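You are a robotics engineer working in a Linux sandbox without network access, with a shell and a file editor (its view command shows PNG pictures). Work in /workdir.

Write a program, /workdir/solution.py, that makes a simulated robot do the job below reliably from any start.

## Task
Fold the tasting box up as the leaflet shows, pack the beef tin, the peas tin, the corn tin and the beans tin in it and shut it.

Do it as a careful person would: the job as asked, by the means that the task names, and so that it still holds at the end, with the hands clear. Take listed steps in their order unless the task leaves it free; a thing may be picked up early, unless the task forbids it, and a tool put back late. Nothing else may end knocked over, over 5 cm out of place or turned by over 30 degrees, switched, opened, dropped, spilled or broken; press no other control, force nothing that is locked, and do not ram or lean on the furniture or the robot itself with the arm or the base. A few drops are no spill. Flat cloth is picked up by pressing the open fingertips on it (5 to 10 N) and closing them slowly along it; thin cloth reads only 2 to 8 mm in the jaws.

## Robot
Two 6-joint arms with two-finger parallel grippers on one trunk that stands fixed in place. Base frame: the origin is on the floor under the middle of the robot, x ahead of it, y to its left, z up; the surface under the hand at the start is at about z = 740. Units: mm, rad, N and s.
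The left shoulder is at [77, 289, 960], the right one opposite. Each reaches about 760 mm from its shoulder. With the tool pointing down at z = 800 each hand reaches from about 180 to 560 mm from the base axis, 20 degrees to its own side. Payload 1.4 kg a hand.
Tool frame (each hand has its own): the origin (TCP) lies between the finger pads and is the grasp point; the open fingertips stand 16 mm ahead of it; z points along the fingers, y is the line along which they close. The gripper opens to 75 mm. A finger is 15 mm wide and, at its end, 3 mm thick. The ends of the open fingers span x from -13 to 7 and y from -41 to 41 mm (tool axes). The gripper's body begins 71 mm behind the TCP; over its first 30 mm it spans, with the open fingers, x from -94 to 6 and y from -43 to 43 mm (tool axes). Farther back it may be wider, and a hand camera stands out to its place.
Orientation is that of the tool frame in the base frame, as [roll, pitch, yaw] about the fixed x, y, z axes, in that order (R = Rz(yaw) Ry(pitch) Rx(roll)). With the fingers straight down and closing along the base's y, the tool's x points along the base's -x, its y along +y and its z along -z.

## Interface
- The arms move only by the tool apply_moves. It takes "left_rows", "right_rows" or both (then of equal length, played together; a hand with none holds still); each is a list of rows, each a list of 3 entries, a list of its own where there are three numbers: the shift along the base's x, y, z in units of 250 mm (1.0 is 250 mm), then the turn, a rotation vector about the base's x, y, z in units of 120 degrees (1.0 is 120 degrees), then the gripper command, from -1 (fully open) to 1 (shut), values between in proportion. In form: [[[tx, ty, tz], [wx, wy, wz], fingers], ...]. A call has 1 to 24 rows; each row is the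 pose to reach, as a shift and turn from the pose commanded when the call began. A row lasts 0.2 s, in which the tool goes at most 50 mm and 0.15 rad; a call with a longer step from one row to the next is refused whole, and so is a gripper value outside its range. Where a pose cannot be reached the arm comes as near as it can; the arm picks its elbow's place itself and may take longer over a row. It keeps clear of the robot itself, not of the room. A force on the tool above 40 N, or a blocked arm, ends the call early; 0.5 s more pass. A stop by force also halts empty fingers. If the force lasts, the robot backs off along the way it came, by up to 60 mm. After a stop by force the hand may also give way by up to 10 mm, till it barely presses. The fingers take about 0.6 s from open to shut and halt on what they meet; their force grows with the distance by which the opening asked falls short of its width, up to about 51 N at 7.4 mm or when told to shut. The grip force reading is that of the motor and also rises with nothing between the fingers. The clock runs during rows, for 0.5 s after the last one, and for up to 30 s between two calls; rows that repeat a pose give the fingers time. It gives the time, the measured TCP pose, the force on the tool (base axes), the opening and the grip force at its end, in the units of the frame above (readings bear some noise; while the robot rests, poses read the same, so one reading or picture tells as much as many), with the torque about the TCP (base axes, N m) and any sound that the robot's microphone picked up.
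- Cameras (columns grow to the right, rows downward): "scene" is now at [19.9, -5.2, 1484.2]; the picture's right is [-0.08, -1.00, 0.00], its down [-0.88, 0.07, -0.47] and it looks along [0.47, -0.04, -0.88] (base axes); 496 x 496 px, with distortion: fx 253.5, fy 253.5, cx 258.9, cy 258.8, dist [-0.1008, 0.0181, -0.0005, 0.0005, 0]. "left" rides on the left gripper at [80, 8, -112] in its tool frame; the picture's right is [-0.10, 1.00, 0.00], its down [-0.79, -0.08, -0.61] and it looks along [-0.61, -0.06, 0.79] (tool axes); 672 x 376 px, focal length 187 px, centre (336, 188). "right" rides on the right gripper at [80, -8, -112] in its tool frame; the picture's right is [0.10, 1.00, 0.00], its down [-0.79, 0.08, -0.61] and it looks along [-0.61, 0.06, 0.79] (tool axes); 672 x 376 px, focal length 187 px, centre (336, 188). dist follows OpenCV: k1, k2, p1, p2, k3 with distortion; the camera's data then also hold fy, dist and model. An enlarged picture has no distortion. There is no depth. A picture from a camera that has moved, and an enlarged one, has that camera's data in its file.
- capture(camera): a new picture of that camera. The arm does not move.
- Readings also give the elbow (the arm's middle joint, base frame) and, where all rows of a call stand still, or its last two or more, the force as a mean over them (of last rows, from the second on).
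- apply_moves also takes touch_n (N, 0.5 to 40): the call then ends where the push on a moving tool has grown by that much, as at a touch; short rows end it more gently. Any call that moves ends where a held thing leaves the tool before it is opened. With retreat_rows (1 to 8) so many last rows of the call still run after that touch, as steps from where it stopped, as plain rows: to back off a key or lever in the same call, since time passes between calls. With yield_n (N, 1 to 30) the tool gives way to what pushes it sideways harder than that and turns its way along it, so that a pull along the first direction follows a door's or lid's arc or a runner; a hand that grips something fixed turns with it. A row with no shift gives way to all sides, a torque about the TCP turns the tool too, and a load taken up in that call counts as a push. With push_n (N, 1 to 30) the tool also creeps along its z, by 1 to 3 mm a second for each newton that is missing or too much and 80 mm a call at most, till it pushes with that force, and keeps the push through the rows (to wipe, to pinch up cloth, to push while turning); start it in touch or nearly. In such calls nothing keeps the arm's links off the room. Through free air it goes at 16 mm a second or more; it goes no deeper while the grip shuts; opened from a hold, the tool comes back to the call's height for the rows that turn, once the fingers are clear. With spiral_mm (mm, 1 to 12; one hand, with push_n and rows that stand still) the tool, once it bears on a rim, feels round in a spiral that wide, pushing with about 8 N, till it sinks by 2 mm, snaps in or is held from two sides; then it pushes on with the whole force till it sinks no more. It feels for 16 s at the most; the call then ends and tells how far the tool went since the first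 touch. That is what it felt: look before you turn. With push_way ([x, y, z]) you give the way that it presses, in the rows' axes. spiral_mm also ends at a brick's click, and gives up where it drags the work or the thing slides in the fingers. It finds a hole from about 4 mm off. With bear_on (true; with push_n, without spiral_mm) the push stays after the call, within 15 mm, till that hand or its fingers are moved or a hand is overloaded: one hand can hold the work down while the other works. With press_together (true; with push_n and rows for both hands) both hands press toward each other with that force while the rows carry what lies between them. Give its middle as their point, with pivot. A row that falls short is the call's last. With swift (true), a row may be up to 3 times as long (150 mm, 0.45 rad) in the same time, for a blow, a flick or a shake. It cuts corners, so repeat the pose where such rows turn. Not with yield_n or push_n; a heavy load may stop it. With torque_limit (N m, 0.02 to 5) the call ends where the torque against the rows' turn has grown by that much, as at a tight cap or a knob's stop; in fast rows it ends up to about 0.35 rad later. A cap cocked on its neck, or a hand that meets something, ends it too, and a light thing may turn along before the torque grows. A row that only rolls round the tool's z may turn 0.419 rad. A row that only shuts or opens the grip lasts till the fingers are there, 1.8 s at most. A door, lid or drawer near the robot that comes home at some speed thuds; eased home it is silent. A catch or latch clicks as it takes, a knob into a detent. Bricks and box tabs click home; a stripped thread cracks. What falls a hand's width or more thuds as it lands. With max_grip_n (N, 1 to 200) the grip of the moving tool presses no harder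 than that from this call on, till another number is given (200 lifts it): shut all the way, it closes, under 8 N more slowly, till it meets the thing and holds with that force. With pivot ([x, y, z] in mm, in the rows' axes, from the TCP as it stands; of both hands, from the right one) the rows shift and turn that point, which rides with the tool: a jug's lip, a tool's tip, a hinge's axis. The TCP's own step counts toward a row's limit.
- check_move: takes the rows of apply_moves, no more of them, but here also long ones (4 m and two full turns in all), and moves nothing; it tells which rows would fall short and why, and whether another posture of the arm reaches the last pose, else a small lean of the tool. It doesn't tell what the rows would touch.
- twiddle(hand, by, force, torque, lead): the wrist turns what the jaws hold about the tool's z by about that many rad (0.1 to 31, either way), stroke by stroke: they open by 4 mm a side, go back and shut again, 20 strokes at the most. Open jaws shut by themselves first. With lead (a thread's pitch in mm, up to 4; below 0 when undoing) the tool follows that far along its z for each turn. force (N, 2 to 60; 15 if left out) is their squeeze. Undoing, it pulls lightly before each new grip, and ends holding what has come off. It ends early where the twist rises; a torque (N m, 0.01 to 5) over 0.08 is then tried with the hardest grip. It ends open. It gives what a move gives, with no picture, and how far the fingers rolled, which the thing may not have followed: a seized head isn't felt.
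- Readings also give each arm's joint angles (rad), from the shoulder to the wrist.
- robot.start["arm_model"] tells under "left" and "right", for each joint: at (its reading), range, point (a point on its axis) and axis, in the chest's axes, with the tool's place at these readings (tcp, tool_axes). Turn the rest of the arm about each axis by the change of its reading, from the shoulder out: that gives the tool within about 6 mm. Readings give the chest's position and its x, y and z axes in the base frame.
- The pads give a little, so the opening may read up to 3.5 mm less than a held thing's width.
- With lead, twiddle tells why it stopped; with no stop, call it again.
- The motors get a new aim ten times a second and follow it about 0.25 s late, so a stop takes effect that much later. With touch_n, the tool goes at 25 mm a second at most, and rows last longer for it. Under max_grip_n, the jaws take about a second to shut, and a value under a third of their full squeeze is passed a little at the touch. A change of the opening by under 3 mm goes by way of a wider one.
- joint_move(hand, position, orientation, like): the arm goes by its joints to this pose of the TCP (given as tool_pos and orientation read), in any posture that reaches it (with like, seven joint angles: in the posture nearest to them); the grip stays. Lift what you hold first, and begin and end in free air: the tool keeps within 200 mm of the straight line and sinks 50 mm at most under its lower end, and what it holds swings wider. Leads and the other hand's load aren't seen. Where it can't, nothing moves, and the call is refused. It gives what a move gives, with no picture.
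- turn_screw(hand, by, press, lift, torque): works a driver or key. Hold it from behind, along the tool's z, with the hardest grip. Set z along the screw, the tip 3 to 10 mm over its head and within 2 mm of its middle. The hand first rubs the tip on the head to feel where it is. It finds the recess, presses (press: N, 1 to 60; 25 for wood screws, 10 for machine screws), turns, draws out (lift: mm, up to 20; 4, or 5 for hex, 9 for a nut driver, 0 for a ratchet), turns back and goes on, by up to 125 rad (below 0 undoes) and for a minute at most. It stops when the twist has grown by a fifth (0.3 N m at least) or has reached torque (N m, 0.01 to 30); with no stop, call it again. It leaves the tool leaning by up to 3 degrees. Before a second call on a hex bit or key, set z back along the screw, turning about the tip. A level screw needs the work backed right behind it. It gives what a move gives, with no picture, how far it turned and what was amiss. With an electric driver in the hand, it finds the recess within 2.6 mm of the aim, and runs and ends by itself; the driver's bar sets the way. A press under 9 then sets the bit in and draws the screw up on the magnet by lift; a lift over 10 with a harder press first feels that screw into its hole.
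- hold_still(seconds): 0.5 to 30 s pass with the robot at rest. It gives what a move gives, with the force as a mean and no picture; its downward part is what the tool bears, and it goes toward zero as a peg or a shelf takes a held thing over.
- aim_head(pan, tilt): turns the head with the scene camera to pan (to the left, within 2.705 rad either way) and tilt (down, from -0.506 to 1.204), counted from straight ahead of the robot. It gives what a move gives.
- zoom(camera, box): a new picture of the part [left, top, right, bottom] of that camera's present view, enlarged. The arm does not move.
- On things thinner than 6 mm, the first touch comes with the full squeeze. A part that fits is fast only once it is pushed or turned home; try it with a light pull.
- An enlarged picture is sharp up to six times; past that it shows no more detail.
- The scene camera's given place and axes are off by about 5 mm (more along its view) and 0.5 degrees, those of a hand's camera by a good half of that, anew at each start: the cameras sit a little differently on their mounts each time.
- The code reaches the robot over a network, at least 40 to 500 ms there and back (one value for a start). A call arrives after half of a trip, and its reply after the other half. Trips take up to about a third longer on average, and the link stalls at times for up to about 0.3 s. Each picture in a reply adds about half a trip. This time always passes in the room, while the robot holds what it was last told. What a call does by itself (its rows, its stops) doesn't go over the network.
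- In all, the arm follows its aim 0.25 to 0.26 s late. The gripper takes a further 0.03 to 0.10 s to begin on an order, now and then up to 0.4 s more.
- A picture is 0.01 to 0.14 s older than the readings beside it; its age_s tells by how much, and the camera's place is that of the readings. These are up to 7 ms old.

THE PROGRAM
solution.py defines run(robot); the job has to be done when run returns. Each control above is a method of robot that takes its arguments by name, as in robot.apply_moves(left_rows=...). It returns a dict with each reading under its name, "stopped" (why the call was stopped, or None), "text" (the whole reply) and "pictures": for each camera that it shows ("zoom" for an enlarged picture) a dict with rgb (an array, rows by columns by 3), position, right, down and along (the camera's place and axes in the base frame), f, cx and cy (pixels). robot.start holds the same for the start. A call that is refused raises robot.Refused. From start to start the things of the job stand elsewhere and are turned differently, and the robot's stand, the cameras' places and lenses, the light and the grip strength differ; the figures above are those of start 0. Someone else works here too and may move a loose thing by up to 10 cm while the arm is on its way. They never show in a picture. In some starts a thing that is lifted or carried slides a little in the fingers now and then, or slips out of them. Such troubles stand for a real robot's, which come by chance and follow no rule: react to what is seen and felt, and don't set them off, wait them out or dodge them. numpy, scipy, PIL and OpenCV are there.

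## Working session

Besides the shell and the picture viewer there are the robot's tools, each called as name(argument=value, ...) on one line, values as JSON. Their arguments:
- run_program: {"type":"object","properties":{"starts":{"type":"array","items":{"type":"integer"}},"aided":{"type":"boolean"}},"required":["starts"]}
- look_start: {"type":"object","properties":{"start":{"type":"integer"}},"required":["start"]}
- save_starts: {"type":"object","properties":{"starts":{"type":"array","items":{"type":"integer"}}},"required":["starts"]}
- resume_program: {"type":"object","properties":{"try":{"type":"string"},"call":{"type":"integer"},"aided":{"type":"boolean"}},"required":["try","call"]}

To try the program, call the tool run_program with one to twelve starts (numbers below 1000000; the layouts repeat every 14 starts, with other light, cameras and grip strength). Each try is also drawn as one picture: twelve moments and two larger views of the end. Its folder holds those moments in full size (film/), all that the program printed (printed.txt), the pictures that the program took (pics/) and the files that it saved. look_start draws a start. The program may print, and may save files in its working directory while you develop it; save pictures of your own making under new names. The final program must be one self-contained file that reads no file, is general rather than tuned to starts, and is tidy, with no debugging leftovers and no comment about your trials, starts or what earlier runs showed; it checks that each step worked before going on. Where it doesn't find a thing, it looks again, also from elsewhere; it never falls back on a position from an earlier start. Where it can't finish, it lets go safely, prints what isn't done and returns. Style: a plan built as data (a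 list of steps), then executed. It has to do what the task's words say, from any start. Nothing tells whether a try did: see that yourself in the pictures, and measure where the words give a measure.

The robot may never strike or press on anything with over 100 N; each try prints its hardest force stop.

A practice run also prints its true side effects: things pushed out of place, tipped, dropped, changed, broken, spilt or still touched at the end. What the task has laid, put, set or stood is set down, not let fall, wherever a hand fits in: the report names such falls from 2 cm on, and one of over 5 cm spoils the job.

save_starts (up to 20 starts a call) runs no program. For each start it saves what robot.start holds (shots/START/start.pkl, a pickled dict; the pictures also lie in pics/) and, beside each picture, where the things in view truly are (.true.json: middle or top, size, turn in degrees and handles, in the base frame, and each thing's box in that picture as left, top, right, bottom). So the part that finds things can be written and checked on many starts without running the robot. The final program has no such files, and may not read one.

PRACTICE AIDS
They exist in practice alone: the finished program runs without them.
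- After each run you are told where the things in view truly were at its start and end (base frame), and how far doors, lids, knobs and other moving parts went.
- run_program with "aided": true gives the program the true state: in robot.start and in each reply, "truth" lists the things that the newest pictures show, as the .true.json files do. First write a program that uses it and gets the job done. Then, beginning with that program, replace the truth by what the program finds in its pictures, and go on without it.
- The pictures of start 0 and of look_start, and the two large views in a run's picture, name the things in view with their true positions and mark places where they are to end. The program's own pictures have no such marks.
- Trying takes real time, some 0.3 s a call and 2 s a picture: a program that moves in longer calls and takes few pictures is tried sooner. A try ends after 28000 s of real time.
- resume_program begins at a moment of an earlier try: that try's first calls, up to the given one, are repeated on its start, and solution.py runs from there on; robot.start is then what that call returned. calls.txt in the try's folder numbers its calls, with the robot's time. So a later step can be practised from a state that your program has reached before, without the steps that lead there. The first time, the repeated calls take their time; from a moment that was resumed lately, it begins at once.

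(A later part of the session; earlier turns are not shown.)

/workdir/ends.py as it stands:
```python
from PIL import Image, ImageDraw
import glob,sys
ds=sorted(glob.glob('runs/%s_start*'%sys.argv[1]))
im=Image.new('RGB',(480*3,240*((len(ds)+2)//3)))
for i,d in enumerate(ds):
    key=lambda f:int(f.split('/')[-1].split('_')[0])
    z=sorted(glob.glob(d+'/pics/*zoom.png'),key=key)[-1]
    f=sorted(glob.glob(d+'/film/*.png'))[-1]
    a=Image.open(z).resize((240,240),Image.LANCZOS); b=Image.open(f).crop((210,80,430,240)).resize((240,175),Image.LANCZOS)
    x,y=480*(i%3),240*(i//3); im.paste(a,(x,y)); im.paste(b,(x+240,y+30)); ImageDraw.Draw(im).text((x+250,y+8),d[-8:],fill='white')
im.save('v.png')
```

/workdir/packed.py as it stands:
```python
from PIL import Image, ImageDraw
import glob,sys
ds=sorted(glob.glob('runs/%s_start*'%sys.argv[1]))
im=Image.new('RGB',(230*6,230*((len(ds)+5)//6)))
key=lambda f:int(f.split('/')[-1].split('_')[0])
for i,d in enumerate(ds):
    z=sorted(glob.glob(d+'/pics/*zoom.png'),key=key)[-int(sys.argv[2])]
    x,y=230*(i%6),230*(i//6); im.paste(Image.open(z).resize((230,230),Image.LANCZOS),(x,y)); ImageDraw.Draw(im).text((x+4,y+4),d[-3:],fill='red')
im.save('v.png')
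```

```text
truly, at the start (base frame, mm): tasting box middle [378.0, -6.0, 741.0], turned -64.0 degrees; beef tin middle [325.0, 197.0, 750.0], turned -64.0 degrees; tasting box inside top [379.0, -5.0, 743.0], turned -64.0 degrees; peas tin middle [478.0, 287.0, 750.0], turned -142.0 degrees; corn tin middle [330.0, -266.0, 750.0], turned 105.0 degrees; beans tin middle [504.0, -197.0, 750.0], turned -30.0 degrees; tasting box right front ear middle [337.0, -149.0, 741.0], turned to -0.0 degrees (shut 90.0, open 0.0); tasting box wall top middle [266.0, -61.0, 741.0], turned to -0.0 degrees (shut 90.0, open 0.0); tasting box front wall middle [290.0, -49.0, 741.0], turned to -0.0 degrees (shut 90.0, open 0.0); tasting box inner wall middle [242.0, -73.0, 741.0], turned to 0.0 degrees (shut 90.0, open 0.0); tasting box right side middle [427.0, -105.0, 741.0], turned to 0.0 degrees (shut 90.0, open 0.0); tasting box left side middle [329.0, 93.0, 741.0], turned to 0.0 degrees (shut 90.0, open 0.0); tasting box left back ear middle [416.0, 136.0, 741.0], turned to 0.0 degrees (shut 90.0, open 0.0); tasting box left front ear middle [240.0, 48.0, 741.0], turned to -0.0 degrees (shut 90.0, open 0.0); tasting box right back ear middle [514.0, -62.0, 741.0], turned to 0.0 degrees (shut 90.0, open 0.0); tasting box back wall middle [466.0, 37.0, 741.0], turned to -0.0 degrees (shut 90.0, open 0.0)
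truly, at the end (base frame, mm): tasting box middle [350.0, 4.0, 741.0], turned -90.0 degrees; beef tin middle [390.0, 40.0, 753.0], turned -91.0 degrees; tasting box inside top [352.0, 4.0, 743.0], turned -90.0 degrees; peas tin middle [326.0, 42.0, 753.0], turned 90.0 degrees; beans tin middle [325.0, -33.0, 753.0], turned 89.0 degrees; cup bracket middle [559.0, -605.0, 744.0], turned -90.0 degrees; tasting box right side middle [349.0, -83.0, 765.0], turned to 89.5 degrees (shut 90.0, open 0.0); catch beaker middle [616.0, -490.0, 779.0], turned -90.0 degrees; tasting box right lid wing middle [354.0, -78.0, 769.0], turned to 91.1 degrees (shut 90.0, open 0.0); tasting box left side middle [351.0, 91.0, 765.0], turned to 89.5 degrees (shut 90.0, open 0.0); tasting box left lid wing middle [355.0, 85.0, 769.0], turned to 93.9 degrees (shut 90.0, open 0.0); tasting box right front ear middle [279.0, -53.0, 765.0], turned to 89.6 degrees (shut 90.0, open 0.0); tasting box left front ear middle [279.0, 62.0, 765.0], turned to 89.6 degrees (shut 90.0, open 0.0); tasting box right back ear middle [421.0, -57.0, 765.0], turned to 89.5 degrees (shut 90.0, open 0.0); tasting box left back ear middle [421.0, 64.0, 765.0], turned to 89.5 degrees (shut 90.0, open 0.0)
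truly, parts that move: tasting box right front ear turns from 90 (shut) to 0 (open) degrees: -0 at the start, -32.3 to 133.8 on the way, 89.6 at the end; tasting box wall top turns from 90 (shut) to 0 (open) degrees: -0 at the start, -0 to 98.8 on the way, 90.2 at the end; tasting box front wall turns from 90 (shut) to 0 (open) degrees: -0 at the start, -0 to 90.7 on the way, 89.4 at the end; tasting box inner wall turns from 90 (shut) to 0 (open) degrees: 0 at the start, 0 to 109.8 on the way, 88.9 at the end; tasting box right side turns from 90 (shut) to 0 (open) degrees: 0 at the start, 0 to 148.2 on the way, 89.5 at the end; tasting box left side turns from 90 (shut) to 0 (open) degrees: 0 at the start, -0.1 to 148 on the way, 89.5 at the end; tasting box left back ear turns from 90 (shut) to 0 (open) degrees: 0 at the start, -30.7 to 172 on the way, 89.5 at the end; tasting box left front ear turns from 90 (shut) to 0 (open) degrees: -0 at the start, -30.7 to 133.5 on the way, 89.6 at the end
The box is folded, packed and shut.

start 90013: the program ran to its end; ended at 1533 s after 802 calls; force stops 0; side effects: none; picture: runs/092_start90013/film.png
truly, at the start (base frame, mm): tasting box middle [300.0, 17.0, 741.0], turned -74.0 degrees; beef tin middle [255.0, 240.0, 750.0], turned -165.0 degrees; tasting box inside top [302.0, 17.0, 743.0], turned -74.0 degrees; peas tin middle [360.0, 355.0, 750.0], turned 27.0 degrees; corn tin middle [300.0, -200.0, 750.0], turned -30.0 degrees; beans tin middle [518.0, -156.0, 750.0], turned 48.0 degrees; tasting box left back ear middle [364.0, 149.0, 741.0], turned to 0.0 degrees (shut 90.0, open 0.0); tasting box front wall middle [206.0, -10.0, 741.0], turned to -0.0 degrees (shut 90.0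, open 0.0); tasting box right front ear middle [234.0, -116.0, 741.0], turned to -0.0 degrees (shut 90.0, open 0.0); tasting box right side middle [330.0, -89.0, 741.0], turned to 0.0 degrees (shut 90.0, open 0.0); tasting box wall top middle [180.0, -17.0, 741.0], turned to -0.0 degrees (shut 90.0, open 0.0); tasting box left side middle [270.0, 123.0, 741.0], turned to 0.0 degrees (shut 90.0, open 0.0); tasting box left lid wing middle [459.0, 165.0, 741.0], turned to 0.0 degrees (shut 90.0, open 0.0); tasting box inner wall middle [155.0, -24.0, 741.0], turned to -0.0 degrees (shut 90.0, open 0.0); tasting box back wall middle [394.0, 43.0, 741.0], turned to -0.0 degrees (shut 90.0, open 0.0); tasting box right back ear middle [424.0, -63.0, 741.0], turned to 0.0 degrees (shut 90.0, open 0.0)
truly, at the end (base frame, mm): tasting box middle [351.0, 7.0, 741.0], turned -92.0 degrees; beef tin middle [388.0, 41.0, 753.0], turned 87.0 degrees; tasting box inside top [353.0, 7.0, 743.0], turned -92.0 degrees; peas tin middle [326.0, 48.0, 753.0], turned -93.0 degrees; beans tin middle [324.0, -31.0, 753.0], turned 87.0 degrees; cup bracket middle [509.0, -605.0, 744.0], turned -90.0 degrees; catch beaker middle [566.0, -490.0, 779.0], turned -90.0 degrees; tasting box right side middle [348.0, -79.0, 765.0], turned to 89.4 degrees (shut 90.0, open 0.0); tasting box right lid wing middle [352.0, -74.0, 769.0], turned to 90.8 degrees (shut 90.0, open 0.0); tasting box left side middle [354.0, 94.0, 765.0], turned to 89.4 degrees (shut 90.0, open 0.0); tasting box left lid wing middle [358.0, 87.0, 769.0], turned to 97.5 degrees (shut 90.0, open 0.0); tasting box left front ear middle [282.0, 67.0, 765.0], turned to 89.6 degrees (shut 90.0, open 0.0); tasting box right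 front ear middle [278.0, -48.0, 765.0], turned to 89.6 degrees (shut 90.0, open 0.0); tasting box right back ear middle [420.0, -55.0, 765.0], turned to 89.5 degrees (shut 90.0, open 0.0); tasting box left back ear middle [424.0, 65.0, 765.0], turned to 89.5 degrees (shut 90.0, open 0.0); stand leg middle [681.0, -470.0, 813.0], turned 90.0 degrees
truly, parts that move: tasting box left back ear turns from 90 (shut) to 0 (open) degrees: 0 at the start, -29 to 172 on the way, 89.5 at the end; tasting box front wall turns from 90 (shut) to 0 (open) degrees: -0 at the start, -0.1 to 90.6 on the way, 89.4 at the end; tasting box right front ear turns from 90 (shut) to 0 (open) degrees: -0 at the start, -29.3 to 132.9 on the way, 89.6 at the end; tasting box right side turns from 90 (shut) to 0 (open) degrees: 0 at the start, 0 to 147.5 on the way, 89.4 at the end; tasting box wall top turns from 90 (shut) to 0 (open) degrees: -0 at the start, -0 to 91 on the way, 86.3 at the end; tasting box left side turns from 90 (shut) to 0 (open) degrees: 0 at the start, -0.1 to 147.3 on the way, 89.4 at the end; tasting box left lid wing turns from 90 (shut) to 0 (open) degrees: 0 at the start, 0 to 172 on the way, 97.5 at the end; tasting box inner wall turns from 90 (shut) to 0 (open) degrees: -0 at the start, -0 to 107.4 on the way, 92.8 at the end
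The box is folded, packed and shut.

start 500003: the program ran to its end; ended at 1464 s after 825 calls; force stops 0; side effects: none; picture: runs/092_start500003/film.png
truly, at the start (base frame, mm): tasting box middle [300.0, 17.0, 741.0], turned -74.0 degrees; beef tin middle [255.0, 240.0, 750.0], turned -165.0 degrees; tasting box inside top [302.0, 17.0, 743.0], turned -74.0 degrees; peas tin middle [360.0, 355.0, 750.0], turned 27.0 degrees; corn tin middle [300.0, -200.0, 750.0], turned -30.0 degrees; beans tin middle [518.0, -156.0, 750.0], turned 48.0 degrees; tasting box left back ear middle [364.0, 149.0, 741.0], turned to 0.0 degrees (shut 90.0, open 0.0); tasting box left side middle [270.0, 123.0, 741.0], turned to 0.0 degrees (shut 90.0, open 0.0); tasting box left lid wing middle [459.0, 166.0, 741.0], turned to 0.0 degrees (shut 90.0, open 0.0); tasting box right front ear middle [234.0, -116.0, 741.0], turned to -0.0 degrees (shut 90.0, open 0.0); tasting box back wall middle [394.0, 44.0, 741.0], turned to -0.0 degrees (shut 90.0, open 0.0); tasting box right side middle [330.0, -89.0, 741.0], turned to 0.0 degrees (shut 90.0, open 0.0); tasting box front wall middle [206.0, -10.0, 741.0], turned to -0.0 degrees (shut 90.0, open 0.0); tasting box wall top middle [180.0, -17.0, 741.0], turned to -0.0 degrees (shut 90.0, open 0.0); tasting box left front ear middle [174.0, 96.0, 741.0], turned to -0.0 degrees (shut 90.0, open 0.0); tasting box inner wall middle [155.0, -24.0, 741.0], turned to -0.0 degrees (shut 90.0, open 0.0)
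truly, at the end (base frame, mm): tasting box middle [338.0, -5.0, 741.0], turned -90.0 degrees; beef tin middle [374.0, 33.0, 753.0], turned 90.0 degrees; peas tin middle [312.0, 32.0, 753.0], turned -90.0 degrees; beans tin middle [313.0, -42.0, 753.0], turned 90.0 degrees; cup bracket middle [509.0, -605.0, 744.0], turned -90.0 degrees; catch beaker middle [566.0, -490.0, 779.0], turned -90.0 degrees; tasting box right side middle [337.0, -91.0, 765.0], turned to 89.2 degrees (shut 90.0, open 0.0); tasting box right lid wing middle [342.0, -86.0, 770.0], turned to 90.5 degrees (shut 90.0, open 0.0); tasting box left side middle [338.0, 82.0, 765.0], turned to 89.2 degrees (shut 90.0, open 0.0); tasting box right front ear middle [267.0, -62.0, 765.0], turned to 89.6 degrees (shut 90.0, open 0.0); tasting box left lid wing middle [342.0, 74.0, 770.0], turned to 100.3 degrees (shut 90.0, open 0.0); tasting box left front ear middle [267.0, 53.0, 765.0], turned to 89.6 degrees (shut 90.0, open 0.0); tasting box right back ear middle [408.0, -65.0, 765.0], turned to 89.5 degrees (shut 90.0, open 0.0); tasting box left back ear middle [409.0, 56.0, 765.0], turned to 89.5 degrees (shut 90.0, open 0.0)
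truly, parts that move: tasting box left back ear turns from 90 (shut) to 0 (open) degrees: 0 at the start, -30.9 to 172 on the way, 89.5 at the end; tasting box left side turns from 90 (shut) to 0 (open) degrees: 0 at the start, 0 to 148 on the way, 89.2 at the end; tasting box left lid wing turns from 90 (shut) to 0 (open) degrees: 0 at the start, 0 to 172 on the way, 100.3 at the end; tasting box right front ear turns from 90 (shut) to 0 (open) degrees: -0 at the start, -27.5 to 133.8 on the way, 89.6 at the end; tasting box back wall turns from 90 (shut) to 0 (open) degrees: -0 at the start, -1.1 to 90.5 on the way, 87.4 at the end; tasting box right side turns from 90 (shut) to 0 (open) degrees: 0 at the start, 0 to 146.3 on the way, 89.2 at the end; tasting box front wall turns from 90 (shut) to 0 (open) degrees: -0 at the start, -0.1 to 90.6 on the way, 89.4 at the end; tasting box wall top turns from 90 (shut) to 0 (open) degrees: -0 at the start, -0 to 93 on the way, 88.6 at the end
raise the front wall: stopped in row 11 (right hand): the held thing left the tool; the commanded pose is now the measured one
The box is folded, packed and shut.
```

```bash
cd /workdir && md5sum solution.py && python3 ends.py 092 && cp v.png v_ends092.png && python3 packed.py 092 7 && cp v.png v_packed092.png && ls -la v_ends092.png v_packed092.png
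```

```text
3614f4c27e4be573b866bcc596414b9c  solution.py
-rw-r--r-- 1 agent agent 1306598 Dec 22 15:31 v_ends092.png
-rw-r--r-- 1 agent agent  735758 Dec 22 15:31 v_packed092.png
```

View /workdir/v_ends092.png

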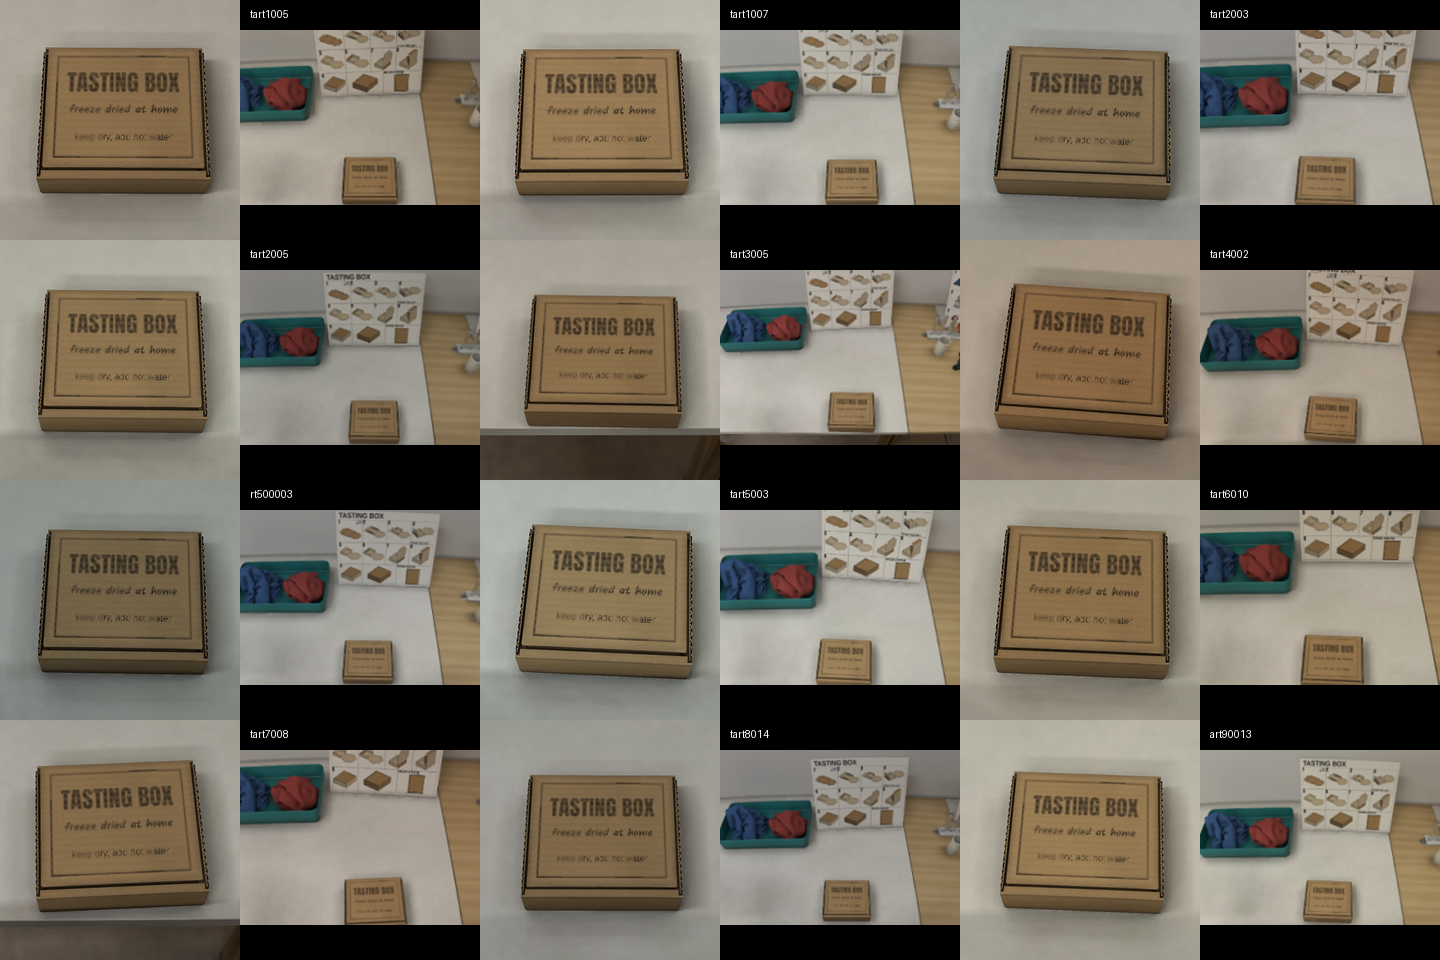

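View /workdir/v_packed092.png

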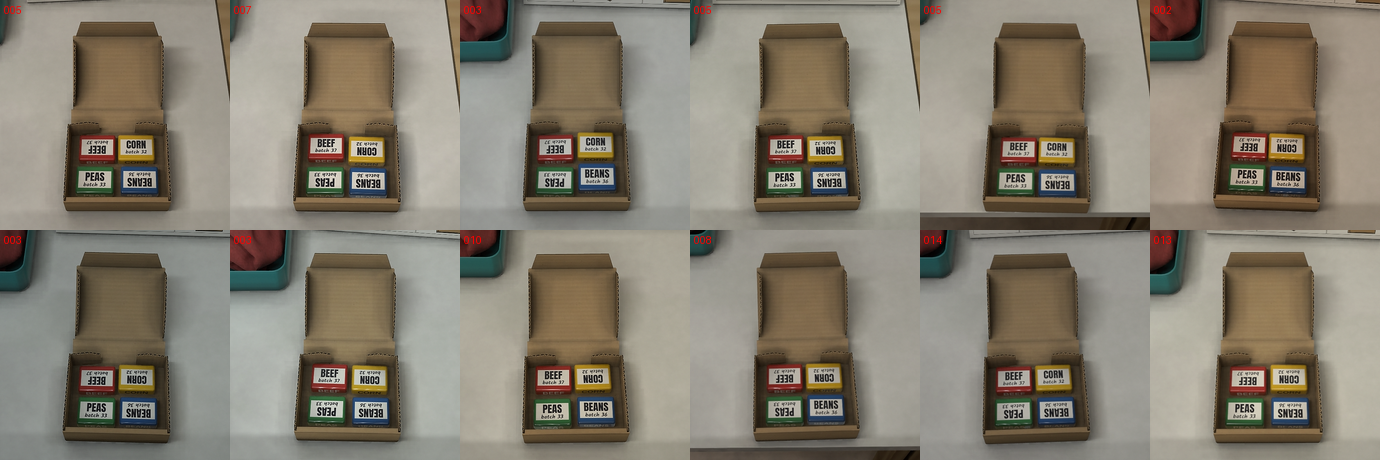

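```bash
cd /workdir && python3 -m py_compile solution.py && wc -l solution.py && grep -nE "^(import|from) " solution.py; echo "--- file access / truth / trial words:"; grep -nEi "open\(|np\.load|pickle|imwrite|imread|\.save\(|truth|debug|trial|start [0-9]|earlier run" solution.py; echo "--- plan:"; grep -n -A32 "^PLAN\|^def plan\|^def make_plan\|^def build_plan" solution.py | head -80; tail -45 solution.py; ls | grep -i leaf
```

```text
1766 solution.py
8:from collections import namedtuple
10:import cv2
11:import numpy as np
12:from scipy.optimize import least_squares
13:from scipy.spatial.transform import Rotation, Slerp
--- file access / truth / trial words:
--- plan:
1657:PLAN = [
1658-    Step("take the bearings of the hands", take_bearings, (), lambda job: job.notes.get("views used", 0) >= 8),
1659-    *[fold_step("fold up the {} side", fold_flap, hand, "side", 85, 77, 115, blank_place,
1660-                (("front ear", -15), ("back ear", -15)), SIDE) for hand in HANDS[::-1]],
1661-    *[fold_step("fold in the {} front ear", fold_front_ear, hand, "front ear", 67, 55, 130, blank_place,
1662-                (("side", 80),)) for hand in HANDS[::-1]],
1663-    *[fold_step("fold in the {} back ear", fold_back_ear, hand, "back ear", 92, 84, 130, near_place,
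1664-                (("side", 78),)) for hand in HANDS],
1665-    Step("raise the front wall", raise_front, (), within(front_wall=(32, 100)), {"front wall": 43}, blank_place),
1666-    Step("roll the inner wall down into its slots", roll_front, (), lambda job: bool(job.locked),
1667-         SPRUNG_BACK, blank_place, aside=True, needs=("raise the front wall",)),
1668-    *[fold_step("fold the lid's {} wing", fold_flap, hand, "wing", 94, 87, 120, wing_place, (), WING)
1669-      for hand in HANDS[::-1]],
1670-    Step("raise the back wall", raise_back, (), within(back_wall=(22, 100)), {"back wall": 31}, tray_place),
1671-    Step("fold the tuck flap", fold_tuck, (), lambda job: "twisted" in job.notes and 54 <= job.box["tuck"] <= 110,
1672-         {"back wall": 28, "tuck": 65}, tray_place, needs=("raise the back wall",)),
1673-    *[Step("pack the " + name, pack_tin, (name,), lambda job, name=name: packed(job, name), {}, tray_place, (name,), 6)
1674-      for name in TIN_COLOURS],
1675-    Step("shut the lid", shut_lid, (), lambda job: lid_slope(job.box) > 160, SHUT, near_place, aside=True),
1676-    Step("press the lid home", press_lid, (), lambda job: "pressed" in job.notes and lid_slope(job.box) > 177,
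1677-         SHUT, aside=True, needs=("shut the lid",)),
1678-]
1679-
1680-
1681-def free_hand(hands, hand):
1682-    """Let go of whatever the fingers pinch or straddle, and rise clear of it."""
1683-    gap = hands.reading(hand).gap
1684-    if hands.aim[hand].gap < 1 and gap > 40:
1685-        hands.press(hand, 4)
1686-    if 1 < gap < STROKE - 5:
1687-        hands.grip(hand, min(STROKE, gap + 25))
1688-    here = hands.aim[hand]
1689-    clear = here.backed(25).raised(max(0, TABLE + 60 - here.point[2]))
    for _ in range(10):
        if tin_errands(job):
            move_tin_aside(job)
        elif astray():
            slide_box(job, step.place(job) - 4)
        else:
            return
    raise Hitch("the box and the tins will not stay where they are slid")


def perform(job, step):
    for _ in range(step.tries):
        if job.tins and step.done(job):
            return True
        if not all(perform(job, earlier) for earlier in PLAN if earlier.name in step.needs):
            return False
        try:
            if step.place:
                make_ready(job, step)
            step.act(job, *step.arguments)
        except Hitch as hitch:
            print(f"{step.name}: {hitch}")
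        withdraw(job.hands)
        try:
            job.see_box(step.shape, [job.side_view()] if step.aside else [])
            job.see_tins(step.tins)
        except Hitch as hitch:
            print(f"{step.name}: {hitch}")
        if step.done(job):
            return True
    return False


def run(robot):
    remaining = list(PLAN)
    try:
        job = Job(robot)
        while remaining and perform(job, remaining[0]):
            remaining.pop(0)
    except Hitch as hitch:
        print("while getting ready:", hitch)
    if remaining:
        print("Not done:", "; ".join(step.name for step in remaining))
    else:
        print("The box is folded, packed and shut.")
```

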